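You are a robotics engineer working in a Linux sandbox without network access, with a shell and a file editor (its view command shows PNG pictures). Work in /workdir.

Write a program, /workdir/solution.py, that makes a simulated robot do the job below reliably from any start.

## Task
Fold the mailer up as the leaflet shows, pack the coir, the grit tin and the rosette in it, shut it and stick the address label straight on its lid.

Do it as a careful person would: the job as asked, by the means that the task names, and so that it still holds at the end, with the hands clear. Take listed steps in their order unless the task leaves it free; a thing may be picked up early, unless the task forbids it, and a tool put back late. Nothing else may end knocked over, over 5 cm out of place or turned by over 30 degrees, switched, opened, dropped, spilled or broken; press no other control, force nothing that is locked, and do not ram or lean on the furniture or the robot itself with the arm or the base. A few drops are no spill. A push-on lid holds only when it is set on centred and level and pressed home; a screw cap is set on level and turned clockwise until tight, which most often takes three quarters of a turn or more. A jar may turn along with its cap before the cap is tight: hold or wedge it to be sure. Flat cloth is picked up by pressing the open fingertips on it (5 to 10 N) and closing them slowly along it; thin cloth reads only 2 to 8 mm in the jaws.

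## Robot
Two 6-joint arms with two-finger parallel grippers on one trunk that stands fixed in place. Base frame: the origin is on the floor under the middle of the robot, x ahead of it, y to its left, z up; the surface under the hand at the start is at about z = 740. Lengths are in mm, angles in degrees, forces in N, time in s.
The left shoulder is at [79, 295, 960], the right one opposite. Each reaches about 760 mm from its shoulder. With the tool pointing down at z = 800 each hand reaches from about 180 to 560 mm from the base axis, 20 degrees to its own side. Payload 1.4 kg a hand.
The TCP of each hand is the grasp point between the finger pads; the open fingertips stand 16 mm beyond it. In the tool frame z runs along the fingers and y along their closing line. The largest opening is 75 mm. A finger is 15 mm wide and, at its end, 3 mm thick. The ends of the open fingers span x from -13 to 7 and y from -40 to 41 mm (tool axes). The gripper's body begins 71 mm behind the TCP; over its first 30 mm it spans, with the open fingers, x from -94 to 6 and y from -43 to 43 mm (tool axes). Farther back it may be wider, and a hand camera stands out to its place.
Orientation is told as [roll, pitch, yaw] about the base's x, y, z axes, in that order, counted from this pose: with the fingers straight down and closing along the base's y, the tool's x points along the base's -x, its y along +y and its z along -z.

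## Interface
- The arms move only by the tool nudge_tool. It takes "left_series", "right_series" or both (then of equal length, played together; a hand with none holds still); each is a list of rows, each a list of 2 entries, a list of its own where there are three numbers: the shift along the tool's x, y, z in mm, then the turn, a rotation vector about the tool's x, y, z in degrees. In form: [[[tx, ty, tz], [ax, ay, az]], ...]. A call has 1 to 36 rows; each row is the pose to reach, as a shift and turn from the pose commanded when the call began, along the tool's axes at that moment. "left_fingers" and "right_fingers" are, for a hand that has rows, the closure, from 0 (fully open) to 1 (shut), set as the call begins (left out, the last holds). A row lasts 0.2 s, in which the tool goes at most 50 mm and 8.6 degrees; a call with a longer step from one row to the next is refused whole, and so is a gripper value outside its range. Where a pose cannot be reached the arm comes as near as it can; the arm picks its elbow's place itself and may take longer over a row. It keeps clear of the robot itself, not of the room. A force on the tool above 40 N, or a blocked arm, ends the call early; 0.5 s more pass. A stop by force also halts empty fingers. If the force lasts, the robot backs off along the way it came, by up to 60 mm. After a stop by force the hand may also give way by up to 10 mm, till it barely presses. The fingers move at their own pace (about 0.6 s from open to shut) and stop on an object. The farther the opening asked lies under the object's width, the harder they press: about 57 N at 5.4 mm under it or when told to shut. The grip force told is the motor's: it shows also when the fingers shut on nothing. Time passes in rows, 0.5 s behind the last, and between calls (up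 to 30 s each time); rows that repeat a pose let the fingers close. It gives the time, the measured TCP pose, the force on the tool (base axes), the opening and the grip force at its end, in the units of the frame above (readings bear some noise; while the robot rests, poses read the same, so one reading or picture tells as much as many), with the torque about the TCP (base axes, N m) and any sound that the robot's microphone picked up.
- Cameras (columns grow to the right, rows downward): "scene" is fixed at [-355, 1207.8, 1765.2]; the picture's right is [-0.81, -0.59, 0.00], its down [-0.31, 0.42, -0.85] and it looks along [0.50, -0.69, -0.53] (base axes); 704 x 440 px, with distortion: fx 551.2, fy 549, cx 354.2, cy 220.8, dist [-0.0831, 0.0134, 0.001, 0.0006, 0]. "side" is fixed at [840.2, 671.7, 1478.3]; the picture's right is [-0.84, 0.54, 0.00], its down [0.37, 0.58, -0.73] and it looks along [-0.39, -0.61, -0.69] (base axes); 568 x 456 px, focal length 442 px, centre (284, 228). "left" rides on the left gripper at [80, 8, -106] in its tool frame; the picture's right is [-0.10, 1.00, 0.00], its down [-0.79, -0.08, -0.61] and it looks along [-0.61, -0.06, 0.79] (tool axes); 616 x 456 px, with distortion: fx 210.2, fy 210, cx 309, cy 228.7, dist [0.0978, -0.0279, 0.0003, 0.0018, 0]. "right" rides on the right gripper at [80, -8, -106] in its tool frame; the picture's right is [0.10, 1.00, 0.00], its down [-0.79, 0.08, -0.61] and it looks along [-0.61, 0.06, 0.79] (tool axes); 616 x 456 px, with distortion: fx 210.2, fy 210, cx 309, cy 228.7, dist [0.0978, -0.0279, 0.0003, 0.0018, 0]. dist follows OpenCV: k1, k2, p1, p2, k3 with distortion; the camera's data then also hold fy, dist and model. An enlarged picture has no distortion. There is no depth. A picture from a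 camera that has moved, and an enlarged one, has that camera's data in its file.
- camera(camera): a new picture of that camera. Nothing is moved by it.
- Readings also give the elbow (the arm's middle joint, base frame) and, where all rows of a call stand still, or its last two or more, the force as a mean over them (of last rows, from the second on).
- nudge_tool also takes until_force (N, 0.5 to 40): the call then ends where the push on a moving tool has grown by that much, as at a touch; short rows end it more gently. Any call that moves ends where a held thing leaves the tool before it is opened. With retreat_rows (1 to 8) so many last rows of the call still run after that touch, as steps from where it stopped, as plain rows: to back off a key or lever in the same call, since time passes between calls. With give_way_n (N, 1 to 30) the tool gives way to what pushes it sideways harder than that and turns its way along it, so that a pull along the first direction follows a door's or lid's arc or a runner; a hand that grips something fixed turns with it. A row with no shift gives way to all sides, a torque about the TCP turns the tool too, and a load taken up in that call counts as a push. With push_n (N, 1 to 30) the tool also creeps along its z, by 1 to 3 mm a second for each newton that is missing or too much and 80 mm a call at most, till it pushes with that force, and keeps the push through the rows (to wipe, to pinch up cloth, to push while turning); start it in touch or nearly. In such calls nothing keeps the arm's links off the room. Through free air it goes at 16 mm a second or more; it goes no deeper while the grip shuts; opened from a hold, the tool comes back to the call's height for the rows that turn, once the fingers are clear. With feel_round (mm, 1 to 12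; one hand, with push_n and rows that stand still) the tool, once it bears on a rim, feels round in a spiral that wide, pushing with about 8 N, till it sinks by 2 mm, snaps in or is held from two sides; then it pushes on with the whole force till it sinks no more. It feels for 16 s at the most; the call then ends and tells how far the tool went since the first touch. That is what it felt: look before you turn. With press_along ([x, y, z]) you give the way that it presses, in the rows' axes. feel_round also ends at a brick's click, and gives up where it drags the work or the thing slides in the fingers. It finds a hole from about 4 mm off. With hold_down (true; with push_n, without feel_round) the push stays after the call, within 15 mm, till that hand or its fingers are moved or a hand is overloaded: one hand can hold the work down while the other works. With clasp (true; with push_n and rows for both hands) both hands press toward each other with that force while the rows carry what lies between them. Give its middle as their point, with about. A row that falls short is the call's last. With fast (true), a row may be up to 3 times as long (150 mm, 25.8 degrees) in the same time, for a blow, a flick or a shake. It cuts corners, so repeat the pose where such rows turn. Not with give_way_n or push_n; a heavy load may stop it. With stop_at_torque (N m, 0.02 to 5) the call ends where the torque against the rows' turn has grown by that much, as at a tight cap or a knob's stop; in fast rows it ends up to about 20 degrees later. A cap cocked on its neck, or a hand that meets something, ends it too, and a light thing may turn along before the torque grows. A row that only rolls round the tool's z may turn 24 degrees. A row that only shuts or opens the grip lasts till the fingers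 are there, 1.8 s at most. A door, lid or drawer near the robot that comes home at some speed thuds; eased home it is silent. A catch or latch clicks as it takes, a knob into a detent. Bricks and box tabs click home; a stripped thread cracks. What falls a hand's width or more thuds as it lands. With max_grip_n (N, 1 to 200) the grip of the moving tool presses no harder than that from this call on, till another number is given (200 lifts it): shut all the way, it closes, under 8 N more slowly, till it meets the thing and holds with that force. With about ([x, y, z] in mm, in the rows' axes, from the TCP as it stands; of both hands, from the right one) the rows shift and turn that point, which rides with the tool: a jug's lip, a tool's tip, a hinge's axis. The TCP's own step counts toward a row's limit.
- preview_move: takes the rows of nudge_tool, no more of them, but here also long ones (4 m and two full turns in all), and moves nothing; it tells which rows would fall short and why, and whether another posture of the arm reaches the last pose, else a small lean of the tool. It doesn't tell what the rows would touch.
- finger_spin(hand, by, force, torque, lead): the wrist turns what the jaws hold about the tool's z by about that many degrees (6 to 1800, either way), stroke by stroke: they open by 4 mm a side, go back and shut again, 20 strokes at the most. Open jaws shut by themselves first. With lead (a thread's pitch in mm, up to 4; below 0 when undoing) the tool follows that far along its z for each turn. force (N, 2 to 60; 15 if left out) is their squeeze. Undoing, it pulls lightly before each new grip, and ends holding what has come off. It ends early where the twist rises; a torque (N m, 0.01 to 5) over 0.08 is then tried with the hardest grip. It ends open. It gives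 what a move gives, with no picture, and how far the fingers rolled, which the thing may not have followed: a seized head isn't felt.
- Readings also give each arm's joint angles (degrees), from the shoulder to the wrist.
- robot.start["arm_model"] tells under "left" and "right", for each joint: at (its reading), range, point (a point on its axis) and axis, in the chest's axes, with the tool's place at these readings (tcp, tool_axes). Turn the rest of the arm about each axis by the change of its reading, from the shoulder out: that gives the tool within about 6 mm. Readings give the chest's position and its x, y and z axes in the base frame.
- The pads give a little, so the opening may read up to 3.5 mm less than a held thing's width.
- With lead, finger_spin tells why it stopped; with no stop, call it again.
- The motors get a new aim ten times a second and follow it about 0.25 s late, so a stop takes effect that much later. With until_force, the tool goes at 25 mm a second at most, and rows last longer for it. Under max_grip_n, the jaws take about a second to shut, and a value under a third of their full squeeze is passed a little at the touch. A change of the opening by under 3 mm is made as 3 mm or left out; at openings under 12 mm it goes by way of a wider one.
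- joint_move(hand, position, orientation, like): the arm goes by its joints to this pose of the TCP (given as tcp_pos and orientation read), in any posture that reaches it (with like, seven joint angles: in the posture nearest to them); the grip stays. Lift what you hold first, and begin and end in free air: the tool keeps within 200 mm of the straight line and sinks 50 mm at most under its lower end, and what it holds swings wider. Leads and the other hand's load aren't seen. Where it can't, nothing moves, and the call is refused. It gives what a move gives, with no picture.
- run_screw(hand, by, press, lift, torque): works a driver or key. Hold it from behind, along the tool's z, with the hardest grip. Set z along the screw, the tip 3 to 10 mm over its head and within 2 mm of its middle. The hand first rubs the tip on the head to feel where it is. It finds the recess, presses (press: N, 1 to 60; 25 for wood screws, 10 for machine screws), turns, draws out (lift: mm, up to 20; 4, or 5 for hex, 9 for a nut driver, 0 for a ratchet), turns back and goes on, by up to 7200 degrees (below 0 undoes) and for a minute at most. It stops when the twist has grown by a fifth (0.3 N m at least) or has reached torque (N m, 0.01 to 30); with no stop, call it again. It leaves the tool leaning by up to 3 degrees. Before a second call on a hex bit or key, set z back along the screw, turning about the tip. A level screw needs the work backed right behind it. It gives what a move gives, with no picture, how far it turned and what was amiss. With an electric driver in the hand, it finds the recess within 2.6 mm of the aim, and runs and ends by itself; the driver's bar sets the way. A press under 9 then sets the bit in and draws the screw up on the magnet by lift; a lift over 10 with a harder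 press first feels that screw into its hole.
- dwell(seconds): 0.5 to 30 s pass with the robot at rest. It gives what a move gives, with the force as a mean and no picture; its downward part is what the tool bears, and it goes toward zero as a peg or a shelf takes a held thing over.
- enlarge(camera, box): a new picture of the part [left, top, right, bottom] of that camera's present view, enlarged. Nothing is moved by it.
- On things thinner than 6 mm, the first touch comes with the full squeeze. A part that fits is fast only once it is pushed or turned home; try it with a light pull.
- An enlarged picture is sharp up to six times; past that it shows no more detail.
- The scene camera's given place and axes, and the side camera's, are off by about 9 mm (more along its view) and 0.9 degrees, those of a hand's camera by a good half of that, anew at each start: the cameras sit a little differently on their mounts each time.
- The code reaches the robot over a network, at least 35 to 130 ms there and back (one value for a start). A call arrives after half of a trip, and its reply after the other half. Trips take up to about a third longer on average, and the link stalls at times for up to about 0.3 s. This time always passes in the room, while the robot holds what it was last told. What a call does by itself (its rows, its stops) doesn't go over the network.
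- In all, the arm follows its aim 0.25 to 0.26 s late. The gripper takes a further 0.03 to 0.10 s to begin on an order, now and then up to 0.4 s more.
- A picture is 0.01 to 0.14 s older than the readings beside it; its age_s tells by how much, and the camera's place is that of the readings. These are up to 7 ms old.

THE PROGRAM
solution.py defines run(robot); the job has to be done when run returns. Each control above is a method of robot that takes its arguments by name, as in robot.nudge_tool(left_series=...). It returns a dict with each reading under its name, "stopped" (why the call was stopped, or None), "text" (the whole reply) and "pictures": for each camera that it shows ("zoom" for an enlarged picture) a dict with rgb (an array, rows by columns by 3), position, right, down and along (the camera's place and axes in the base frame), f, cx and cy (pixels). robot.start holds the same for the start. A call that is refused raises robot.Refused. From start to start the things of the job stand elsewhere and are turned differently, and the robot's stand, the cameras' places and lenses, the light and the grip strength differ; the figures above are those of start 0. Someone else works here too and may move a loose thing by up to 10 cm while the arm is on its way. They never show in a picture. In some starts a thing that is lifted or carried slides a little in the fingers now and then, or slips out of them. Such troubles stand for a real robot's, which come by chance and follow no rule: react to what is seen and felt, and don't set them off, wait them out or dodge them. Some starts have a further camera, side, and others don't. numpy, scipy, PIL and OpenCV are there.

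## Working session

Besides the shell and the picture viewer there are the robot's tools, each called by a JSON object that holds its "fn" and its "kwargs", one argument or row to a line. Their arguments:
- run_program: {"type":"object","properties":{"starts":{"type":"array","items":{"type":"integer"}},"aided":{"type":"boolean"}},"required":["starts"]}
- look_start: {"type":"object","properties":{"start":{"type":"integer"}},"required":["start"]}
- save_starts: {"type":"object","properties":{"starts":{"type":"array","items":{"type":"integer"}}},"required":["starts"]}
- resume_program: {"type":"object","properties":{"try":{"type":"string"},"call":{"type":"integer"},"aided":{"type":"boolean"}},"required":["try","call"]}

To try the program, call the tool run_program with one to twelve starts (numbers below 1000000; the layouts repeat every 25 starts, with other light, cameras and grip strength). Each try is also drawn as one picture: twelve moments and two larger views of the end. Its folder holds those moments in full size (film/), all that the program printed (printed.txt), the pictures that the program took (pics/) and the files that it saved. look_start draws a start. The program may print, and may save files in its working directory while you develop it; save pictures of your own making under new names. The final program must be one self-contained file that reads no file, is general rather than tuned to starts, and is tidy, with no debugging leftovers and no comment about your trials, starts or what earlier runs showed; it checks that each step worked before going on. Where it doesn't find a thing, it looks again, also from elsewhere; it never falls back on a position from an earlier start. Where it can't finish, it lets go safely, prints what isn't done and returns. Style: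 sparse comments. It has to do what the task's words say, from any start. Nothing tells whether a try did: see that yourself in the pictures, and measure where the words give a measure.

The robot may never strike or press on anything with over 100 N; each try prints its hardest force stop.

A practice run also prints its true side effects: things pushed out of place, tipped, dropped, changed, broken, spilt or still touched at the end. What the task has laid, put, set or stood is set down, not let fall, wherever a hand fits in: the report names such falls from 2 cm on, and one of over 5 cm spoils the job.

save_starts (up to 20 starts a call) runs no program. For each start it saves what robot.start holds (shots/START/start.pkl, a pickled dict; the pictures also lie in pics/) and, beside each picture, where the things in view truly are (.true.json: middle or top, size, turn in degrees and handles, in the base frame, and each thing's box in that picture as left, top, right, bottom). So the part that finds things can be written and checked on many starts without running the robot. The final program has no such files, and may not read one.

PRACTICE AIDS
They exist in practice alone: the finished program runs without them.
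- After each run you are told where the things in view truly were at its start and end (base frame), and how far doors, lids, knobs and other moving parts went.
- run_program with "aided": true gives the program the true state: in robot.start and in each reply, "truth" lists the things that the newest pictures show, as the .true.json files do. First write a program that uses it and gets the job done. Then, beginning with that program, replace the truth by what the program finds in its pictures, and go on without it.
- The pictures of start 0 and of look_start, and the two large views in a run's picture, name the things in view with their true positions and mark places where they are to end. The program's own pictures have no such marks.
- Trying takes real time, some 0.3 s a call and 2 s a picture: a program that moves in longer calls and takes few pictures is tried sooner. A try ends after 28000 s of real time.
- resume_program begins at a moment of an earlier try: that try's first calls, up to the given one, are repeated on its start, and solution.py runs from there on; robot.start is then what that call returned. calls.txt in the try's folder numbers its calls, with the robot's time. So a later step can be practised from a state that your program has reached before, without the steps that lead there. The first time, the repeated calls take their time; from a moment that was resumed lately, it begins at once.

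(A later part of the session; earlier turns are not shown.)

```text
truly, at the start (base frame, mm): mailer middle [304.0, 53.0, 741.0], turned -106.0 degrees; coir middle [231.0, 365.0, 760.0], turned 97.0 degrees; mailer inside top [308.0, 52.0, 743.0], turned -106.0 degrees; grit tin middle [315.0, 376.0, 760.0], turned 97.0 degrees; rosette middle [398.0, 384.0, 766.0], turned 97.0 degrees; address label middle [375.0, -330.0, 815.0], turned -64.0 degrees; mailer front wall middle [210.0, 81.0, 741.0], turned to 0.0 degrees (shut 90.0, open 0.0); mailer left front ear middle [247.0, 204.0, 741.0], turned to -0.0 degrees (shut 90.0, open 0.0); mailer left inner wall middle [364.0, 258.0, 741.0], turned to 0.0 degrees (shut 90.0, open 0.0); mailer left wall top middle [354.0, 222.0, 741.0], turned to 0.0 degrees (shut 90.0, open 0.0); goods board middle [315.0, 376.0, 744.0], turned 97.0 degrees; mailer right outer wall middle [265.0, -79.0, 741.0], turned to 0.0 degrees (shut 90.0, open 0.0); mailer left outer wall middle [343.0, 186.0, 741.0], turned to 0.0 degrees (shut 90.0, open 0.0); mailer right front ear middle [174.0, -43.0, 741.0], turned to -0.0 degrees (shut 90.0, open 0.0); mailer back wall middle [399.0, 25.0, 741.0], turned to -0.0 degrees (shut 90.0, open 0.0); mailer right wall top middle [254.0, -115.0, 741.0], turned to 0.0 degrees (shut 90.0, open 0.0)
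truly, at the end (base frame, mm): mailer middle [401.0, 7.0, 741.0], turned -60.0 degrees; coir middle [427.0, -41.0, 754.0], turned 120.0 degrees; mailer inside top [405.0, 9.0, 743.0], turned -60.0 degrees; grit tin middle [399.0, 12.0, 754.0], turned 95.0 degrees; rosette middle [365.0, 61.0, 760.0], turned 96.0 degrees; address label middle [396.0, 5.0, 810.0], turned -60.0 degrees; mailer left wall top middle [352.0, 94.0, 811.0], turned to 82.0 degrees (shut 90.0, open 0.0); label feeder middle [408.0, -313.0, 777.0], turned -64.0 degrees; mailer right wall top middle [451.0, -80.0, 811.0], turned to 88.2 degrees (shut 90.0, open 0.0); mailer right front ear middle [420.0, -97.0, 775.0], turned to 89.6 degrees (shut 90.0, open 0.0); mailer left outer wall middle [350.0, 97.0, 776.0], turned to 89.7 degrees (shut 90.0, open 0.0); mailer left lid wing middle [356.0, 88.0, 782.0], turned to 89.2 degrees (shut 90.0, open 0.0); mailer left inner wall middle [353.0, 91.0, 777.0], turned to 97.4 degrees (shut 90.0, open 0.0); mailer left front ear middle [321.0, 77.0, 775.0], turned to 89.6 degrees (shut 90.0, open 0.0); mailer left back ear middle [382.0, 111.0, 774.0], turned to 89.6 degrees (shut 90.0, open 0.0); mailer right outer wall middle [452.0, -83.0, 776.0], turned to 89.6 degrees (shut 90.0, open 0.0)
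truly, parts that move: mailer front wall turns from 90 (shut) to 0 (open) degrees: 0 at the start, 0 to 90.2 on the way, 89.3 at the end; mailer left front ear turns from 90 (shut) to 0 (open) degrees: -0 at the start, -0 to 172 on the way, 89.6 at the end; mailer left inner wall turns from 90 (shut) to 0 (open) degrees: 0 at the start, 0 to 109.8 on the way, 97.4 at the end; mailer left wall top turns from 90 (shut) to 0 (open) degrees: 0 at the start, -0.1 to 98.2 on the way, 82 at the end; mailer right outer wall turns from 90 (shut) to 0 (open) degrees: 0 at the start, 0 to 90.4 on the way, 89.6 at the end; mailer left outer wall turns from 90 (shut) to 0 (open) degrees: 0 at the start, -0.2 to 90.4 on the way, 89.7 at the end; mailer right front ear turns from 90 (shut) to 0 (open) degrees: -0 at the start, -3.3 to 164.4 on the way, 89.6 at the end; mailer back wall turns from 90 (shut) to 0 (open) degrees: -0 at the start, -0.1 to 162.5 on the way, 91 at the end

start 69: the program ran to its end; ended at 1005 s after 593 calls; force stops 0; side effects: none; picture: runs/180_start69/film.png
truly, at the start (base frame, mm): mailer middle [361.0, 15.0, 741.0], turned -60.0 degrees; coir middle [369.0, 307.0, 760.0], turned 98.0 degrees; mailer inside top [364.0, 17.0, 743.0], turned -60.0 degrees; grit tin middle [453.0, 318.0, 760.0], turned 98.0 degrees; rosette middle [536.0, 328.0, 766.0], turned 98.0 degrees; address label middle [445.0, -405.0, 815.0], turned -126.0 degrees; label feeder middle [475.0, -426.0, 777.0], turned -126.0 degrees; mailer right front ear middle [340.0, -145.0, 741.0], turned to -0.0 degrees (shut 90.0, open 0.0); mailer right inner wall middle [466.0, -170.0, 741.0], turned to 0.0 degrees (shut 90.0, open 0.0); goods board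 middle [453.0, 318.0, 744.0], turned 98.0 degrees; mailer right wall top middle [448.0, -138.0, 741.0], turned to 0.0 degrees (shut 90.0, open 0.0); mailer right outer wall middle [429.0, -105.0, 741.0], turned to 0.0 degrees (shut 90.0, open 0.0); mailer left inner wall middle [256.0, 201.0, 741.0], turned to 0.0 degrees (shut 90.0, open 0.0); mailer front wall middle [275.0, -33.0, 741.0], turned to 0.0 degrees (shut 90.0, open 0.0)
truly, at the end (base frame, mm): mailer middle [410.0, 123.0, 741.0], turned -89.0 degrees; coir middle [410.0, 68.0, 754.0], turned 89.0 degrees; mailer inside top [414.0, 123.0, 743.0], turned -89.0 degrees; grit tin middle [409.0, 131.0, 754.0], turned 39.0 degrees; rosette middle [407.0, 182.0, 760.0], turned -163.0 degrees; address label middle [410.0, 127.0, 810.0], turned -89.0 degrees; mailer right wall top middle [412.0, 23.0, 811.0], turned to 85.6 degrees (shut 90.0, open 0.0); mailer left wall top middle [409.0, 223.0, 811.0], turned to 74.6 degrees (shut 90.0, open 0.0); mailer right front ear middle [377.0, 22.0, 775.0], turned to 89.6 degrees (shut 90.0, open 0.0); mailer right outer wall middle [412.0, 20.0, 776.0], turned to 89.6 degrees (shut 90.0, open 0.0); mailer left front ear middle [373.0, 223.0, 775.0], turned to 89.6 degrees (shut 90.0, open 0.0); mailer right lid wing middle [413.0, 31.0, 782.0], turned to 89.2 degrees (shut 90.0, open 0.0); mailer right inner wall middle [412.0, 27.0, 777.0], turned to 93.8 degrees (shut 90.0, open 0.0); mailer left outer wall middle [409.0, 227.0, 776.0], turned to 89.8 degrees (shut 90.0, open 0.0); mailer left lid wing middle [409.0, 216.0, 782.0], turned to 89.2 degrees (shut 90.0, open 0.0); mailer left inner wall middle [409.0, 220.0, 778.0], turned to 104.6 degrees (shut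 90.0, open 0.0)
truly, parts that move: mailer right front ear turns from 90 (shut) to 0 (open) degrees: -0 at the start, -0 to 172 on the way, 89.6 at the end; mailer right inner wall turns from 90 (shut) to 0 (open) degrees: 0 at the start, -0.1 to 109.9 on the way, 93.8 at the end; mailer right wall top turns from 90 (shut) to 0 (open) degrees: 0 at the start, 0 to 99.2 on the way, 85.6 at the end; mailer right outer wall turns from 90 (shut) to 0 (open) degrees: 0 at the start, -0.2 to 90.4 on the way, 89.6 at the end; mailer left inner wall turns from 90 (shut) to 0 (open) degrees: 0 at the start, 0 to 110.5 on the way, 104.6 at the end; mailer front wall turns from 90 (shut) to 0 (open) degrees: 0 at the start, 0 to 90.4 on the way, 89.3 at the end; mailer left wall top turns from 90 (shut) to 0 (open) degrees: 0 at the start, 0 to 79.6 on the way, 74.6 at the end; mailer left back ear turns from 90 (shut) to 0 (open) degrees: 0 at the start, -78.8 to 169.4 on the way, 89.6 at the end

start 71: the program ran to its end; ended at 995 s after 591 calls; force stops 0; side effects: none; picture: runs/180_start71/film.png
truly, at the start (base frame, mm): mailer middle [349.0, -58.0, 741.0], turned -99.0 degrees; coir middle [463.0, 429.0, 760.0], turned -41.0 degrees; mailer inside top [353.0, -59.0, 743.0], turned -99.0 degrees; grit tin middle [407.0, 365.0, 760.0], turned -41.0 degrees; rosette middle [351.0, 303.0, 766.0], turned -41.0 degrees; address label middle [378.0, -398.0, 815.0], turned -93.0 degrees; mailer front wall middle [252.0, -43.0, 741.0], turned to 0.0 degrees (shut 90.0, open 0.0); mailer right front ear middle [232.0, -170.0, 741.0], turned to -0.0 degrees (shut 90.0, open 0.0); mailer left front ear middle [273.0, 84.0, 741.0], turned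 to -0.0 degrees (shut 90.0, open 0.0); mailer right outer wall middle [327.0, -195.0, 741.0], turned to 0.0 degrees (shut 90.0, open 0.0); mailer left outer wall middle [370.0, 78.0, 741.0], turned to 0.0 degrees (shut 90.0, open 0.0); mailer back wall middle [446.0, -74.0, 741.0], turned to -0.0 degrees (shut 90.0, open 0.0); mailer right wall top middle [321.0, -232.0, 741.0], turned to 0.0 degrees (shut 90.0, open 0.0); mailer left wall top middle [376.0, 115.0, 741.0], turned to 0.0 degrees (shut 90.0, open 0.0); mailer left inner wall middle [382.0, 152.0, 741.0], turned to 0.0 degrees (shut 90.0, open 0.0); mailer right back ear middle [424.0, -201.0, 741.0], turned to 0.0 degrees (shut 90.0, open 0.0)
truly, at the end (base frame, mm): mailer middle [427.0, -15.0, 741.0], turned -80.0 degrees; coir middle [435.0, -68.0, 754.0], turned -81.0 degrees; mailer inside top [431.0, -14.0, 743.0], turned -80.0 degrees; grit tin middle [428.0, -8.0, 754.0], turned -74.0 degrees; rosette middle [417.0, 46.0, 760.0], turned -43.0 degrees; address label middle [423.0, -13.0, 810.0], turned -80.0 degrees; mailer left wall top middle [410.0, 84.0, 811.0], turned to 82.7 degrees (shut 90.0, open 0.0); mailer right wall top middle [443.0, -114.0, 811.0], turned to 78.9 degrees (shut 90.0, open 0.0); mailer left front ear middle [375.0, 78.0, 775.0], turned to 89.6 degrees (shut 90.0, open 0.0); mailer right front ear middle [408.0, -120.0, 775.0], turned to 89.6 degrees (shut 90.0, open 0.0); mailer left outer wall middle [409.0, 87.0, 776.0], turned to 89.6 degrees (shut 90.0, open 0.0); mailer left lid wing middle [412.0, 76.0, 782.0], turned to 89.2 degrees (shut 90.0, open 0.0); mailer left inner wall middle [411.0, 80.0, 777.0], turned to 96.6 degrees (shut 90.0, open 0.0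); mailer right outer wall middle [444.0, -117.0, 776.0], turned to 89.7 degrees (shut 90.0, open 0.0); mailer right lid wing middle [442.0, -106.0, 782.0], turned to 89.2 degrees (shut 90.0, open 0.0); mailer right inner wall middle [443.0, -110.0, 778.0], turned to 100.4 degrees (shut 90.0, open 0.0)
truly, parts that move: mailer front wall turns from 90 (shut) to 0 (open) degrees: 0 at the start, 0 to 105.7 on the way, 89.3 at the end; mailer right front ear turns from 90 (shut) to 0 (open) degrees: -0 at the start, -0 to 172 on the way, 89.6 at the end; mailer left front ear turns from 90 (shut) to 0 (open) degrees: -0 at the start, -0 to 172 on the way, 89.6 at the end; mailer right outer wall turns from 90 (shut) to 0 (open) degrees: 0 at the start, 0 to 90.5 on the way, 89.7 at the end; mailer left outer wall turns from 90 (shut) to 0 (open) degrees: 0 at the start, -0.3 to 90.4 on the way, 89.6 at the end; mailer back wall turns from 90 (shut) to 0 (open) degrees: -0 at the start, -0.1 to 162.6 on the way, 91.1 at the end; mailer right wall top turns from 90 (shut) to 0 (open) degrees: 0 at the start, -1.5 to 84.8 on the way, 78.9 at the end; mailer left wall top turns from 90 (shut) to 0 (open) degrees: 0 at the start, 0 to 98.1 on the way, 82.7 at the end

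start 77: the program ran to its end; ended at 1050 s after 637 calls; force stops 4, the hardest at 47 N; side effects: none; picture: runs/180_start77/film.png
truly, at the start (base frame, mm): mailer middle [303.0, 32.0, 741.0], turned -75.0 degrees; coir middle [327.0, 424.0, 760.0], turned 38.0 degrees; mailer inside top [307.0, 33.0, 743.0], turned -75.0 degrees; grit tin middle [380.0, 358.0, 760.0], turned 38.0 degrees; rosette middle [431.0, 291.0, 766.0], turned 38.0 degrees; address label middle [353.0, -352.0, 815.0], turned -96.0 degrees; mailer left inner wall middle [248.0, 238.0, 741.0], turned to 0.0 degrees (shut 90.0, open 0.0); mailer front wall middle [208.0, 6.0, 741.0], turned to 0.0 degrees (shut 90.0, open 0.0); mailer left wall top middle [258.0, 202.0, 741.0], turned to 0.0 degrees (shut 90.0, open 0.0); mailer left outer wall middle [268.0, 165.0, 741.0], turned to 0.0 degrees (shut 90.0, open 0.0); mailer left back ear middle [364.0, 181.0, 741.0], turned to 0.0 degrees (shut 90.0, open 0.0); goods board middle [380.0, 358.0, 744.0], turned 38.0 degrees; mailer right front ear middle [242.0, -118.0, 741.0], turned to -0.0 degrees (shut 90.0, open 0.0); mailer right outer wall middle [338.0, -102.0, 741.0], turned to 0.0 degrees (shut 90.0, open 0.0); mailer back wall middle [398.0, 57.0, 741.0], turned to -0.0 degrees (shut 90.0, open 0.0); mailer left front ear middle [176.0, 131.0, 741.0], turned to -0.0 degrees (shut 90.0, open 0.0)
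truly, at the end (base frame, mm): mailer middle [403.0, -4.0, 741.0], turned -82.0 degrees; coir middle [405.0, -48.0, 754.0], turned -81.0 degrees; mailer inside top [407.0, -4.0, 743.0], turned -82.0 degrees; grit tin middle [398.0, 10.0, 754.0], turned 3.0 degrees; rosette middle [388.0, 57.0, 760.0], turned 17.0 degrees; address label middle [400.0, -5.0, 810.0], turned -82.0 degrees; mailer right wall top middle [417.0, -103.0, 811.0], turned to 79.7 degrees (shut 90.0, open 0.0); mailer left wall top middle [389.0, 95.0, 811.0], turned to 81.5 degrees (shut 90.0, open 0.0); mailer right front ear middle [382.0, -108.0, 775.0], turned to 89.6 degrees (shut 90.0, open 0.0); label feeder middle [390.0, -355.0, 777.0], turned -95.0 degrees; mailer left front ear middle [354.0, 90.0, 775.0], turned to 89.6 degrees (shut 90.0, open 0.0); mailer right outer wall middle [418.0, -107.0, 776.0], turned to 89.7 degrees (shut 90.0, open 0.0); mailer left outer wall middle [388.0, 98.0, 776.0], turned to 89.7 degrees (shut 90.0, open 0.0); mailer right lid wing middle [417.0, -96.0, 782.0], turned to 89.2 degrees (shut 90.0, open 0.0); mailer right inner wall middle [417.0, -100.0, 778.0], turned to 99.6 degrees (shut 90.0, open 0.0); mailer left lid wing middle [390.0, 87.0, 782.0], turned to 89.2 degrees (shut 90.0, open 0.0)
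truly, parts that move: mailer left inner wall turns from 90 (shut) to 0 (open) degrees: 0 at the start, -0.3 to 109.8 on the way, 97.9 at the end; mailer front wall turns from 90 (shut) to 0 (open) degrees: 0 at the start, 0 to 90.9 on the way, 89.3 at the end; mailer left wall top turns from 90 (shut) to 0 (open) degrees: 0 at the start, -0.1 to 99.2 on the way, 81.5 at the end; mailer left outer wall turns from 90 (shut) to 0 (open) degrees: 0 at the start, -0.3 to 90.4 on the way, 89.7 at the end; mailer left back ear turns from 90 (shut) to 0 (open) degrees: 0 at the start, -78.8 to 172 on the way, 89.6 at the end; mailer right front ear turns from 90 (shut) to 0 (open) degrees: -0 at the start, -0.8 to 171.7 on the way, 89.6 at the end; mailer right outer wall turns from 90 (shut) to 0 (open) degrees: 0 at the start, -0.1 to 90.4 on the way, 89.7 at the end; mailer back wall turns from 90 (shut) to 0 (open) degrees: -0 at the start, -0.3 to 163 on the way, 91 at the end

start 87: the program ran to its end; ended at 1072 s after 576 calls; force stops 0; side effects: none; picture: runs/180_start87/film.png
truly, at the start (base frame, mm): mailer middle [385.0, 26.0, 741.0], turned -52.0 degrees; coir middle [550.0, 373.0, 760.0], turned -93.0 degrees; mailer inside top [388.0, 28.0, 743.0], turned -52.0 degrees; grit tin middle [465.0, 378.0, 760.0], turned -93.0 degrees; rosette middle [382.0, 385.0, 766.0], turned -93.0 degrees; address label middle [439.0, -302.0, 815.0], turned -67.0 degrees; label feeder middle [473.0, -288.0, 777.0], turned -67.0 degrees; mailer right front ear middle [389.0, -135.0, 741.0], turned to -0.0 degrees (shut 90.0, open 0.0); goods board middle [465.0, 378.0, 744.0], turned -93.0 degrees; mailer left inner wall middle [252.0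, 193.0, 741.0], turned to 0.0 degrees (shut 90.0, open 0.0); mailer right inner wall middle [517.0, -141.0, 741.0], turned to 0.0 degrees (shut 90.0, open 0.0); mailer right wall top middle [494.0, -112.0, 741.0], turned to 0.0 degrees (shut 90.0, open 0.0); mailer right outer wall middle [471.0, -82.0, 741.0], turned to 0.0 degrees (shut 90.0, open 0.0); mailer front wall middle [308.0, -35.0, 741.0], turned to 0.0 degrees (shut 90.0, open 0.0); mailer left wall top middle [275.0, 164.0, 741.0], turned to 0.0 degrees (shut 90.0, open 0.0); mailer left back ear middle [381.0, 187.0, 741.0], turned to 0.0 degrees (shut 90.0, open 0.0)
truly, at the end (base frame, mm): mailer middle [403.0, -1.0, 741.0], turned -70.0 degrees; coir middle [423.0, -53.0, 754.0], turned 110.0 degrees; mailer inside top [407.0, 0.0, 743.0], turned -70.0 degrees; grit tin middle [392.0, 18.0, 754.0], turned -133.0 degrees; rosette middle [378.0, 59.0, 760.0], turned -99.0 degrees; address label middle [401.0, -2.0, 810.0], turned -69.0 degrees; mailer left wall top middle [369.0, 93.0, 811.0], turned to 81.1 degrees (shut 90.0, open 0.0); mailer right wall top middle [438.0, -95.0, 811.0], turned to 76.3 degrees (shut 90.0, open 0.0); label feeder middle [473.0, -288.0, 777.0], turned -67.0 degrees; mailer right front ear middle [405.0, -108.0, 775.0], turned to 89.6 degrees (shut 90.0, open 0.0); mailer left front ear middle [335.0, 80.0, 775.0], turned to 89.6 degrees (shut 90.0, open 0.0); mailer left outer wall middle [368.0, 96.0, 776.0], turned to 89.7 degrees (shut 90.0, open 0.0); mailer left lid wing middle [372.0, 85.0, 782.0], turned to 89.2 degrees (shut 90.0, open 0.0); mailer left inner wall middle [370.0, 89.0, 778.0], turned to 98.2 degrees (shut 90.0, open 0.0); mailer right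 outer wall middle [439.0, -98.0, 776.0], turned to 89.8 degrees (shut 90.0, open 0.0); mailer right lid wing middle [436.0, -88.0, 782.0], turned to 89.2 degrees (shut 90.0, open 0.0)
truly, parts that move: mailer right front ear turns from 90 (shut) to 0 (open) degrees: -0 at the start, -4.6 to 172 on the way, 89.6 at the end; mailer left inner wall turns from 90 (shut) to 0 (open) degrees: 0 at the start, -1.8 to 109.8 on the way, 98.2 at the end; mailer right inner wall turns from 90 (shut) to 0 (open) degrees: 0 at the start, -1.4 to 112.6 on the way, 103 at the end; mailer right wall top turns from 90 (shut) to 0 (open) degrees: 0 at the start, -1.5 to 80.7 on the way, 76.3 at the end; mailer right outer wall turns from 90 (shut) to 0 (open) degrees: 0 at the start, 0 to 90.4 on the way, 89.8 at the end; mailer front wall turns from 90 (shut) to 0 (open) degrees: 0 at the start, 0 to 90.7 on the way, 89.4 at the end; mailer left wall top turns from 90 (shut) to 0 (open) degrees: 0 at the start, -1.9 to 98.8 on the way, 81.1 at the end; mailer left back ear turns from 90 (shut) to 0 (open) degrees: 0 at the start, -78.3 to 172 on the way, 89.6 at the end

start 82: the program ran to its end; ended at 1004 s after 569 calls; force stops 0; side effects: none; picture: runs/180_start82/film.png
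truly, at the start (base frame, mm): mailer middle [361.0, 91.0, 741.0], turned -71.0 degrees; coir middle [435.0, 462.0, 760.0], turned -81.0 degrees; mailer inside top [365.0, 92.0, 743.0], turned -71.0 degrees; grit tin middle [351.0, 448.0, 760.0], turned -81.0 degrees; rosette middle [268.0, 436.0, 766.0], turned -81.0 degrees; address label middle [455.0, -295.0, 815.0], turned -108.0 degrees; mailer front wall middle [268.0, 59.0, 741.0], turned to 0.0 degrees (shut 90.0, open 0.0); mailer right front ear middle [310.0, -63.0, 741.0], turned to -0.0 degrees (shut 90.0, open 0.0); mailer right outer wall middle [405.0, -40.0, 741.0], turned to 0.0 degrees (shut 90.0, open 0.0); mailer right wall top middle [417.0, -76.0, 741.0], turned to 0.0 degrees (shut 90.0, open 0.0); mailer left front ear middle [228.0, 181.0, 741.0], turned to -0.0 degrees (shut 90.0, open 0.0); mailer right inner wall middle [429.0, -111.0, 741.0], turned to 0.0 degrees (shut 90.0, open 0.0); goods board middle [351.0, 448.0, 744.0], turned -81.0 degrees; mailer back wall middle [455.0, 122.0, 741.0], turned to -0.0 degrees (shut 90.0, open 0.0); mailer right back ear middle [494.0, 0.0, 741.0], turned to 0.0 degrees (shut 90.0, open 0.0); mailer left outer wall middle [317.0, 221.0, 741.0], turned to 0.0 degrees (shut 90.0, open 0.0)
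truly, at the end (base frame, mm): mailer middle [418.0, -2.0, 741.0], turned -75.0 degrees; coir middle [424.0, -57.0, 754.0], turned 104.0 degrees; mailer inside top [422.0, -1.0, 743.0], turned -75.0 degrees; grit tin middle [412.0, 8.0, 754.0], turned -110.0 degrees; rosette middle [397.0, 62.0, 760.0], turned -110.0 degrees; address label middle [415.0, -1.0, 811.0], turned -74.0 degrees; mailer left wall top middle [392.0, 95.0, 811.0], turned to 81.2 degrees (shut 90.0, open 0.0); mailer right wall top middle [444.0, -99.0, 811.0], turned to 87.4 degrees (shut 90.0, open 0.0); mailer right front ear middle [410.0, -108.0, 775.0], turned to 89.6 degrees (shut 90.0, open 0.0); mailer left front ear middle [358.0, 85.0, 775.0], turned to 89.6 degrees (shut 90.0, open 0.0); label feeder middle [490.0, -307.0, 777.0], turned -108.0 degrees; mailer left outer wall middle [391.0, 98.0, 776.0], turned to 89.7 degrees (shut 90.0, open 0.0); mailer right outer wall middle [445.0, -102.0, 776.0], turned to 89.6 degrees (shut 90.0, open 0.0); mailer left lid wing middle [395.0, 87.0, 782.0], turned to 89.2 degrees (shut 90.0, open 0.0); mailer left inner wall middle [393.0, 91.0, 778.0], turned to 98.2 degrees (shut 90.0, open 0.0); mailer right lid wing middle [442.0, -91.0, 782.0], turned to 89.2 degrees (shut 90.0, open 0.0)
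truly, parts that move: mailer front wall turns from 90 (shut) to 0 (open) degrees: 0 at the start, 0 to 93.2 on the way, 89.3 at the end; mailer right front ear turns from 90 (shut) to 0 (open) degrees: -0 at the start, -0 to 165.6 on the way, 89.6 at the end; mailer right outer wall turns from 90 (shut) to 0 (open) degrees: 0 at the start, 0 to 90.4 on the way, 89.6 at the end; mailer right wall top turns from 90 (shut) to 0 (open) degrees: 0 at the start, -3.3 to 96.2 on the way, 87.4 at the end; mailer left front ear turns from 90 (shut) to 0 (open) degrees: -0 at the start, -0 to 172 on the way, 89.6 at the end; mailer right inner wall turns from 90 (shut) to 0 (open) degrees: 0 at the start, -3.3 to 110.2 on the way, 92 at the end; mailer back wall turns from 90 (shut) to 0 (open) degrees: -0 at the start, -0.2 to 162.7 on the way, 91 at the end; mailer right back ear turns from 90 (shut) to 0 (open) degrees: 0 at the start, -78.8 to 163.8 on the way, 89.6 at the end
```

```bash
cd /workdir && ./bs 180
```

```text
## 180_start51 == end /558 t=939 stops:2 short:0
## 180_start53 == end /785 t=1398 stops:0 short:3
## 180_start60 == pack /605 t=998 stops:1 short:0
FAILED pack not packed: grit tin, rosette
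  ALL front 89 | back 89 | lid -11 | left front ear 90 | left back ear 90 | left wing 4 | left outer 90 | left top 81 | left inner 98 | right front ear 90 | right back ear 90 | right outer 90 | right top 82 | right inner 97 | M [402.4   6.5] -0
--
FAILED pack not packed: grit tin, rosette
  ALL front 89 | back 89 | lid -11 | left front ear 90 | left back ear 90 | left wing 4 | left outer 90 | left top 81 | left inner 98 | right front ear 90 | right back ear 90 | right outer 90 | right top 82 | right inner 97 | M [402.4   6.5] -0
## 180_start61 == press /676 t=1157 stops:1 short:3
FAILED press the label is not seen straight on the lid
  ALL front 89 | back 91 | lid 91 | tuck 89 | left front ear 90 | left back ear 90 | left wing 89 | left outer 90 | left top 88 | left inner 91 | right front ear 90 | right back ear 90 | right wing 89 | right outer 90 | right top 86 | right inner 94 | M [401.9 158.8] 6
--
FAILED press the label is not seen straight on the lid
  ALL front 89 | back 91 | lid 91 | tuck 89 | left front ear 90 | left back ear 90 | left wing 89 | left outer 90 | left top 88 | left inner 92 | right front ear 90 | right back ear 90 | right wing 89 | right outer 90 | right top 86 | right inner 94 | M [401.9 158.8] 6
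## 180_start65 == shut_box /449 t=795 stops:0 short:0
FAILED shut_box the mailer is not to be seen as it should be
  ALL front 91 | back 89 | lid 21 | tuck 122 | left front ear 90 | left back ear 90 | left wing 83 | left outer 90 | left top 91 | left inner 89 | right front ear 90 | right back ear 90 | right wing 82 | right outer 90 | right top 94 | right inner 86 | M [360.9 178. ] 68
--
FAILED stock the mailer is not to be seen as it should be
## 180_start67 == pack /403 t=649 stops:2 short:33
FAILED pack not packed: coir, grit tin, rosette
  ALL front 89 | back 90 | lid -17 | left front ear 90 | left back ear 90 | left outer 90 | left top 79 | left inner 100 | right front ear 90 | right back ear 90 | right wing 3 | right outer 90 | right top 82 | right inner 97 | M [406.1  11.6] 0
--
FAILED pack not packed: coir, grit tin, rosette
  ALL front 89 | back 90 | lid -17 | left front ear 90 | left back ear 90 | left outer 90 | left top 79 | left inner 100 | right front ear 90 | right back ear 90 | right wing 3 | right outer 90 | right top 82 | right inner 97 | M [406.1  11.6] 0
## 180_start68 == end /623 t=1033 stops:0 short:0
## 180_start69 == end /593 t=1004 stops:0 short:0
## 180_start71 == end /591 t=994 stops:0 short:0
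## 180_start77 == end /637 t=1049 stops:4 short:0
## 180_start82 == end /569 t=1003 stops:0 short:0
## 180_start87 == end /576 t=1071 stops:0 short:0
```

```bash
cd /workdir && cat bot.py eye.py
```

```text
from see import *
import re
JOINTS=[0,1,3,4,5,6]
def lean(ahead=0,out=0):
    "Direction from fingertip to wrist for a lean away from the robot and outward."
    return unit([np.tan(np.radians(ahead)),np.tan(np.radians(out)),1])
def slant(rise,around): return vec(cd(rise)*sd(around),cd(rise)*cd(around),sd(rise))
def heading(c):
    "The camera's side of the hand: 0 is outward, -90 is toward the robot."
    return vec(sd(c),cd(c),0)
class Frame:
    "A place on the table. Each hand sees it mirrored: a runs away from the robot and b outward."
    def __init__(s,x,y,yaw):
        s.o=vec(x,y,TABLE); s.yaw=yaw; s.R=rv((0,0,yaw))
    def axes(s,h): return s.R*(1,SG[h],1)
    def __call__(s,h,tip,up=UP,cam=-90,at=TIP,pad=None):
        A=s.axes(h); T=axes(-A@up,A@(heading(cam) if np.isscalar(cam) else vec(*cam))); p=s.o+A@vec(*tip)-T@at
        if pad is not None: p=p-T[:,1]*np.sign(T[:,1]@A@vec(*pad))*norm(pad)
        return p,T
    def local(s,h,X): return s.axes(h).T@(X-s.o)
    def moved(s,a=0,b=0,turn=0): return Frame(*(s.o+s.R@(a,b,0))[:2],s.yaw+turn)
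def reading(r,h):
    T=Rotation.from_euler('xyz',r[h+'_orientation'],degrees=True).as_matrix()@DOWN
    return vec(*r[h+'_tcp_pos']),T,vec(*r[h+'_joint angles'])[JOINTS]
class Shot:
    "A hand's picture, with the camera's place in the tool's axes."
    def __init__(s,h,picture,r):
        s.h=h; s.cam=Cam(picture); p,T,s.q=reading(r,h); s.mount=T.T@(s.cam.o-p),T.T@s.cam.R
    def place(s,err):
        p,T=true_pose(s.h,s.q,err)
        return p+T@(s.mount[0]+err[12:15]),T@rv(err[15:])@s.mount[1]
    def view(s,err):
        s.cam.o,s.cam.R=s.place(err[s.h])
        return s.cam
def calibrate(sights,tips,blank):
    "Both arms' errors and the blank's place, from where each picture shows the blank and the fingertips."
    def unpack(z): return {L:z[:18]*SPREAD,R:z[18:36]*SPREAD},Mailer(blank.o+(*z[36:38]*30,0),rv(UP*z[38]*5)@blank.R)
    def misfit(z):
        err,box=unpack(z); out=[]
        for shot,o,Q in sights:
            o1,Q1=shot.place(err[shot.h]); d=np.r_[(box.o+box.R@(o+160*Q[:,2])-o1-160*Q1[:,2])/.9,np.degrees(cv2.Rodrigues(box.R@Q@Q1.T)[0][:,0])/.22]
            out+=list(d/np.sqrt(1+norm(d)/4))
        for shot,rays,points in tips:
            e=err[shot.h]; d=(points-shot.mount[0]-e[12:15])@rv(e[15:])@shot.mount[1]; d=(d[:,:2]/d[:,2:]-rays).ravel()*300
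            out+=list(d/np.sqrt(1+norm(d)/4))
        return np.r_[out,z]
    best=least_squares(misfit,np.zeros(39),method='lm',ftol=1e-4)
    return *unpack(best.x),norm(best.fun[:6*len(sights)].reshape(-1,6),1)
def sight(shot,box):
    return shot,box.R.T@(shot.cam.o-box.o),box.R.T@shot.cam.R
def tip_sight(shot,width):
    points=vec((6.2,-2-width/2,16),(6.2,2+width/2,16)) if width>10 else vec((5.9,0,16))
    cam=shot.cam; found=fingertips(cam,cam.px((points-shot.mount[0])@shot.mount[1]@cam.R.T+cam.o))
    return [] if found is None else [(shot,(cam.ray(found)@cam.R)[:,:2],points)]
class Failed(Exception):
    "A step did not work."
def need(fine,trouble):
    if not fine: raise Failed(trouble)
def lifted(pose,z): return pose[0]+UP*z,pose[1]
def drawn(pose,back): return pose[0]-pose[1][:,2]*back,pose[1]
def turned(pose,pivot,turn): return pivot+rv(turn)@(pose[0]-pivot),rv(turn)@pose[1]
def carried(pose,M,T): return T.o+T.R@M.R.T@(pose[0]-M.o),T.R@M.R.T@pose[1]
def block(*spans): return np.stack(np.meshgrid(*[np.linspace(a,b,int(b-a)//22+2) for a,b in spans]),-1).reshape(-1,3)
# The hand's fingers, body, camera and wrist, in the tool's axes.
HAND=np.concatenate([block((-26,7),(-8,8),(-10,16)),block((-55,7),(-22,22),(-52,-33)),block((-97,5),(-42,42),(-87,-58)),block((70,100),(-23,23),(-125,-95)),block((-110,-14),(-30,30),(-200,-140))])
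def off_trunk(p,T):
    P=HAND@T.T+p
    return np.maximum(P[:,0]-np.minimum(162,155-.18*(P[:,2]-900)),abs(P[:,1])-420).min()
class Bot:
    "The two arms, commanded and read in true poses."
    def __init__(s,robot):
        s.robot=robot; s.last=robot.start; s.err={h:np.zeros(18) for h in SG}; s.cmd={}; s.pressed={}; s.stop=None; s.misfit=[]; s.seen={}; s.clicks=0; s.first=None; s.packed=set(); s.wall=-900
        s.sync(L,R)
    def call(s,name,**kw):
        r=getattr(s.robot,name)(**kw)
        if 'left_tcp_pos' in r: s.last=r
        s.clicks+=sum(line.count('click') for line in r['text'].split('\n') if line.startswith('heard'))
        return r
    def pose(s,h):
        p,T,q=reading(s.last,h); P,_,T0=fk(h,q); p1,T1=true_pose(h,q,s.err[h])
        return p+p1-P[6],T1@T0.T@T
    def tip(s,h,at=TIP):
        p,T=s.pose(h)
        return p+T@at
    def force(s,h): return vec(*s.last.get(h+'_mean force',s.last[h+'_wrist_force']))
    def width(s,h): return s.last[h+'_grip_width']
    def margin(s,h,*poses):
        "Roughly the degrees by which the poses keep off the joints' ends, the trunk and the wall."
        read=[read_pose(h,pose,s.err[h],1) for pose in poses]
        return min(min(ik(h,*pose)[1],off_trunk(*pose)/2+1,s.off_wall(h,pose)/2) for pose in read)
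    def off_wall(s,h,pose):
        return fk(h,ik(h,*pose)[0])[0][:,1].min()-s.wall-40 if h==R and pose[0][1]<-150 else 99
    def sync(s,*hands):
        for h in hands: s.cmd[h]=s.pose(h)
    def recalibrate(s,sights,tips,blank):
        s.err,blank,s.misfit=calibrate(sights,tips,blank); s.sync(L,R)
        return blank
    def level(s,h): s.cmd[h]=np.r_[s.cmd[h][0][:2],s.pose(h)[0][2]],s.cmd[h][1]
    def send(s,rows,jaws=None,along=None,**options):
        "Plays poses; tells whether all of them were played."
        for i in range(0,len(next(iter(rows.values()))),36):
            args=dict(options)
            for h in rows:
                p0,T0=read_pose(h,s.cmd[h],s.err[h]); poses=[read_pose(h,row,s.err[h]) for row in rows[h][i:i+36]]
                args[h+'_series']=[[(T0.T@(p-p0)).round(3).tolist(),logR(T0.T@T).round(3).tolist()] for p,T in poses]
                if jaws and h in jaws: args[h+'_fingers']=max(0,1-jaws[h]/75)
                if along is not None: args['press_along']=(s.cmd[h][1].T@unit(along)).round(4).tolist()
                s.cmd[h]=rows[h][i:i+36][-1]
            r=s.call('nudge_tool',**args); s.stop=r['stopped'] or ('out of reach' if 'out of reach' in r['text'] else None)
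            if s.stop:
                s.sync(*rows); s.row=i+int((re.findall(r'row (\d+)',r['text']) or [1])[0])
                return False
        return True
    def insist(s,ways,jaws=None,**options):
        "A move that goes on when card gives way between the fingers."
        for _ in range(3):
            if s.go(ways,jaws,**options) or 'left the tool' not in s.stop: break
    def go(s,ways,jaws=None,step=25,turn=6,rest=0,**options):
        "Moves the hands together through their lists of poses, and passes over those that are out of reach."
        ways={h:[s.cmd[h]]+(w if isinstance(w,list) else [w]) for h,w in ways.items()}; rows={h:[] for h in ways}; leg=[]
        for k in range(1,max(map(len,ways.values()))):
            legs={h:(w[min(k-1,len(w)-1)],w[min(k,len(w)-1)]) for h,w in ways.items()}
            n=1+int(max(max(norm(b[0]-a[0])/step,norm(logR(a[1].T@b[1]))/turn) for a,b in legs.values())); leg+=[k]*n
            for h,(a,b) in legs.items():
                d=logR(a[1].T@b[1]); rows[h]+=[(a[0]+(b[0]-a[0])*i/n,a[1]@rv(d*i/n)) for i in range(1,n+1)]
        if s.send({h:w+w[-1:]*rest for h,w in rows.items()},jaws,**options): return True
        k=leg[min(s.row,len(leg))-1]
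        return s.stop=='out of reach' and k<leg[-1] and s.go({h:w[k+1:] or w[-1:] for h,w in ways.items()},jaws,step,turn,rest,**options)
    def leave(s,h,way,**options):
        "A move that has to take a hand clear of the card."
        s.go({h:way},**options); end=way[-1] if isinstance(way,list) else way
        need(norm(s.pose(h)[0]-end[0])<40,'the '+h+' hand did not get clear')
    def travel(s,goals,jaws=None,step=35):
        "Nearly straight moves in free air on which the wrists turn as their joints do."
        def between(h,k):
            (p0,T0),(p1,T1)=s.cmd[h],goals[h]; P,_,T=fk(h,ik(h,p0,T0)[0]*(1-k)+ik(h,p1,T1)[0]*k); p=p0+(p1-p0)*k
            return p if s.margin(h,(p,T))>3 else P[6],T
        for _ in range(2):
            if s.go({h:[between(h,k) for k in (.25,.5,.75)]+[goals[h]] for h in goals},jaws,step,8,1): return s.settle(*goals,tries=1,tol=7)
            if s.stop!='out of reach' and 'left the tool' not in s.stop: break
        need(all(norm(s.cmd[h][0]-p)<15 for h,(p,T) in goals.items()),'a hand did not get through: '+s.stop)
    def reaches(s,h,pose):
        p0,T0=read_pose(h,s.cmd[h],s.err[h]); q0,q1=ik(h,p0,T0)[0],ik(h,*read_pose(h,pose,s.err[h]))[0]
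        rows=[fk(h,q0+(q1-q0)*k) for k in (.25,.5,.75,1)]
        text=s.call('preview_move',**{h+'_series':[[(T0.T@(P[6]-p0)).tolist(),logR(T0.T@T).tolist()] for P,_,T in rows]})['text']
        return 'row 4' not in text
    def shift(s,ways,jaws=None,**options):
        return s.send({h:[(s.cmd[h][0]+d,s.cmd[h][1]) for d in ds] for h,ds in ways.items()},jaws,**options)
    def jaws(s,h,width,rows=2,**options): return s.shift({h:[0*UP]*rows},{h:width},**options)
    def settle(s,*hands,tries=2,tol=1.2):
        "Takes out what a hand in free air stands off its command."
        goal=dict(s.cmd)
        for _ in range(tries):
            off={h:goal[h][0]-s.pose(h)[0] for h in hands}
            if max(map(norm,off.values()))<tol: break
            if not s.shift({h:[d*min(.8,12/(norm(d)+1e-9))]*2 for h,d in off.items()}): return
        s.cmd.update(goal)
    def turn(s,h,axis,angle,at,step=3,**options):
        p,T=s.cmd[h]; n=int(abs(angle)/step)+1
        return s.send({h:[turned((p,T),p+T@at,axis*angle*min(1,i/n)) for i in range(1,n+2)]},**options)
    def feel(s,h,force=8):
        "Lowers the hand till it stands on something."
        for rows in (5,3,3,3,3,3):
            z=s.tip(h)[2]; s.shift({h:[0*UP]*rows},push_n=force,along=-UP)
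            if z-s.tip(h)[2]<1 or s.force(h)[2]>force+1: break
        s.level(h)
    def hold(s,h,force=22):
        s.feel(h); s.pressed[h]=0*UP; more=force-8
        for _ in range(3):
            d=give(h,s.pose(h),-UP*more,TIP); n=int(norm(d)/8)+1; s.pressed[h]=s.pressed[h]+d
            s.shift({h:[d*min(1,i/n) for i in range(1,n+2)]}); more=force+2-s.force(h)[2]
            if more<5: break
    def unhold(s,h,away=50*UP):
        d=-s.pressed.pop(h,0*UP); s.shift({h:[d/2,d,d]+[d+away*i/3 for i in (1,2,3,3)]}); s.sync(h)
    @property
    def place(s): return Frame(*s.box.o[:2],np.degrees(np.arctan2(-s.box.R[0,1],s.box.R[1,1])))
    def expect(s,place=None,**angles):
        "Tells the model of the mailer what has been done to it."
        if place: s.box=Mailer(place.o,place.R,s.box.A)
        s.box.A.update({n.replace('_',' '):a for n,a in angles.items()})
    def shot(s,h):
        r=s.call('camera',camera=h)
        return Shot(h,r['pictures'][h],s.last)
def give(h,pose,force,at):
    "How far the command has to lead for a fingertip to push with this force."
    P,A,T=fk(h,ik(h,*pose)[0]); J=np.cross(A,(P[6]+T@at-P[:6])/1000).T
    return 1000*J@(J.T@force/STIFFNESS)
def lead(h,pose,force,at=EDGE): return pose[0]+give(h,pose,force,at),pose[1]
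from bot import *
VIEWS=[((-20,120,130),(-10,10),-90),((30,130,110),(-5,20),0),((-40,130,110),(-35,10),-45),((20,120,120),(-25,15),-160),((70,130,130),(-4,5),-60),((-50,130,120),(-5,38),-90)]
def parked(h): return vec(300,SG[h]*300,930),DOWN
def park(B,*hands,jaws=None):
    B.go({h:lifted(B.cmd[h],max(0,890-B.cmd[h][0][2])) for h in hands},step=35)
    B.travel({h:parked(h) for h in hands},jaws)
def seen(found): return found[2]>40 and found[1]>.27*found[2]
def fit_blank(cam,blank):
    "The blank as a badly known camera sees it."
    spread=about(blank,cam.o,8,3); best=fit(cam,blank,spread)
    for u,v in [(1,0),(-1,0),(0,1),(0,-1),(1,1),(-1,-1),(1,-1),(-1,1)]:
        if best[1]>max(30,.36*best[2]): break
        best=max(best,fit(cam,moved(blank,spread[:,3:]@(cam.R@(u,v,0))*1.2),spread),key=lambda f:f[1])
    return best
def find_blank(B):
    cams=[B.shot(h).view(B.err) for h in SG]+[Cam(B.call('camera',camera='scene')['pictures']['scene'])]
    found=[(fit(cam,guess,about(guess,cam.o,8,2)),guess) for cam in cams for guess in blank_guesses(cam)]
    best,guess=max(found,key=lambda f:f[0][1])
    print('blank',guess.o,best[1:])  #D
    return guess if seen(best) else None
def survey(B):
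    "Finds the flat blank and learns from pictures of it how far the arms' readings are off."
    park(B,L,R,jaws={L:75,R:75}); tips=[t for h in SG for t in tip_sight(B.shot(h),B.width(h))]
    for attempt in range(4):
        blank=find_blank(B)
        if blank is None:
            B.travel({h:(vec(260+40*attempt,SG[h]*(150+30*attempt),980),DOWN) for h in SG}); continue
        W=Frame(np.clip(blank.o[0],350,400),np.clip(blank.o[1],-30,50),0); sights=[]
        for i in range(len(VIEWS)):
            views={L:VIEWS[i],R:VIEWS[i-2]}
            B.travel({h:W(h,tip,lean(*up),cam) for h,(tip,up,cam) in views.items()},{L:0,R:0})
            for h in SG:
                shot=B.shot(h); tips+=tip_sight(shot,0); found=fit_blank(shot.view(B.err),blank)
                print(h,i,'%.0f/%d'%found[1:],end=' ')  #D
                if seen(found): sights.append(sight(shot,found[0]))
            if sights: blank=B.recalibrate(sights,tips,blank)
        good={h:sum(s.h==h and e<4 for (s,_,_),e in zip(sights,B.misfit)) for h in SG}
        print(good,B.misfit)  #D
        if min(good.values())>3 and sum(good.values())>=len(sights)-1: return blank
        B.err={h:np.zeros(18) for h in SG}; B.sync(L,R); park(B,L,R)
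    raise Failed('the blank was not found')
def lookout(M,h):
    p,T=Frame(*M.o[:2],np.clip(M.yaw*SG[h],-8,16)*SG[h])(h,(-55,215,170),lean(-8,20))
    return p+(max(0,14-off_trunk(p,T)),0,0),T
def search(cam,box,tilt,loose):
    "Tries places all around the one where the mailer was."
    guesses=[moved(box,np.r_[x,y,0,0,0,turn,np.zeros(len(NAMES)-1)]) for x in range(-110,111,22) for y in range(-110,111,22) for turn in (-20,-10,0,10,20) if x*x+y*y<125**2]
    rough=[fit(cam,guess,about(guess,guess.o,10,4)[:,[0,1,5]],(7,3.5)) for guess in guesses]
    return max((follow(cam,f[0],5,tilt,**loose) for f in sorted(rough,key=lambda f:.2*f[2]-f[1])[:4]),key=lambda f:f[1])
def look(B,h,shift=8,tilt=0,free=True,**loose):
    "Brings the model of the mailer up to date from a hand's picture; a free hand may look from elsewhere."
    if not tilt: B.expect(B.place)
    for attempt in range(3):
        cam=B.shot(h).view(B.err); box,share,_=follow(cam,B.box,shift,tilt,**loose)
        B.judge(h,cam,shift,tilt,loose,box,share)  #D
        if share<.3: box,share,_=max((box,share,_),search(cam,B.box,tilt,loose),key=lambda f:f[1])
        if share>=.27:
            B.box=box
            return B.place
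        if not free: break
        B.go({h:lifted(B.cmd[h],max(0,900-B.cmd[h][0][2]))}); B.travel({h:lifted(lookout(B.place.moved(-25*attempt),h),25*attempt)})
    raise Failed('the mailer is not to be seen as it should be')
def glance(B,h,shift,**loose):
    "A look from a hand that is at work; tells whether the mailer was seen about as expected."
    cam=B.shot(h).view(B.err); box,share,_=follow(cam,B.box,shift,**loose)
    B.judge(h,cam,shift,0,loose,box,share)  #D
    if share>=.25: B.box=box
    return share>=.25
def approach(B,h,pose,jaws=None,**spread):
    "Goes to a pose by the mailer and looks from there, till the mailer is seen to stay put."
    for _ in range(4):
        goal=pose(B.place); B.travel({h:goal},None if jaws is None else {h:jaws}); M=look(B,h,**spread)
        if norm(pose(M)[0]-B.cmd[h][0])<25: return M
    raise Failed('the mailer does not stay put')
def review(B,h,jaws=None,**spread): return approach(B,h,lambda M:lookout(M,h),jaws,**spread)
ROOM=Frame(0,0,0)
FOOT={'coir':9,'grit tin':9,'rosette':9,'label':75}
def spy(cam,name,foot,near=None,within=135):
    "The thing's place in this picture, or None."
    found=[(misfit,v) for misfit,v in find(cam,name,TABLE+foot) if misfit<(4.5 if name=='rosette' else 2.4)]
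    if near is not None: found=[(misfit+norm(v[:2]-near.o[:2])/80,v) for misfit,v in found if norm(v[:2]-near.o[:2])<within]
    return Frame(*min(found,key=lambda f:f[0])[1]) if found else None
def scout(B,h,*names):
    "Looks over a hand's side of the table, from one place after another, till the things are found."
    missing=list(names)
    for x,y,pitch in ((390,390,20),(280,390,-8),(440,300,10),(370,490,25),(330,380,0),(430,260,25),(270,270,-8),(460,420,30),(260,480,-8)):
        B.travel({h:ROOM(h,(x,min(y,-B.wall-110) if h==R else y,195),lean(-pitch,0))},{h:0}); cam=B.shot(h).view(B.err)
        if h==R and B.wall<-850: B.wall=table_end(cam)
        for name in list(missing):
            place=spy(cam,name,FOOT[name],B.seen.get(name),300)
            B.judge_thing(name,place,cam)  #D
            if place: B.seen[name]=place; missing.remove(name)
        if not missing: return
    raise Failed('not found: '+', '.join(missing))
def close_in(B,h,name,pose,jaws):
    "Goes to a pose by a thing and looks from there, till the thing is seen to stay put."
    for _ in range(5):
        was=B.seen[name]; B.travel({h:pose(was)},{h:jaws}); cam=B.shot(h).view(B.err); place=spy(cam,name,FOOT[name],was)
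        B.judge_thing(name,place,cam)  #D
        if place is None: B.go({h:lifted(B.cmd[h],max(0,900-B.cmd[h][0][2]))}); scout(B,h,name); continue
        B.seen[name]=place
        if norm(place.o-was.o)<25: return place
    raise Failed('the '+name+' does not stay put')
def obstacles(B):
    "The feeder, the board and the goods as blocks: each one's place, half length, half width and height."
    row=B.seen['rosette'].o-B.seen['coir'].o; board=Frame(*B.seen['grit tin'].o[:2],np.degrees(np.arctan2(row[1],row[0])))
    return [(B.seen['label'].moved(38),(60,59,77)),(board,(130,50,9)),(board,(110,32,42))]
```

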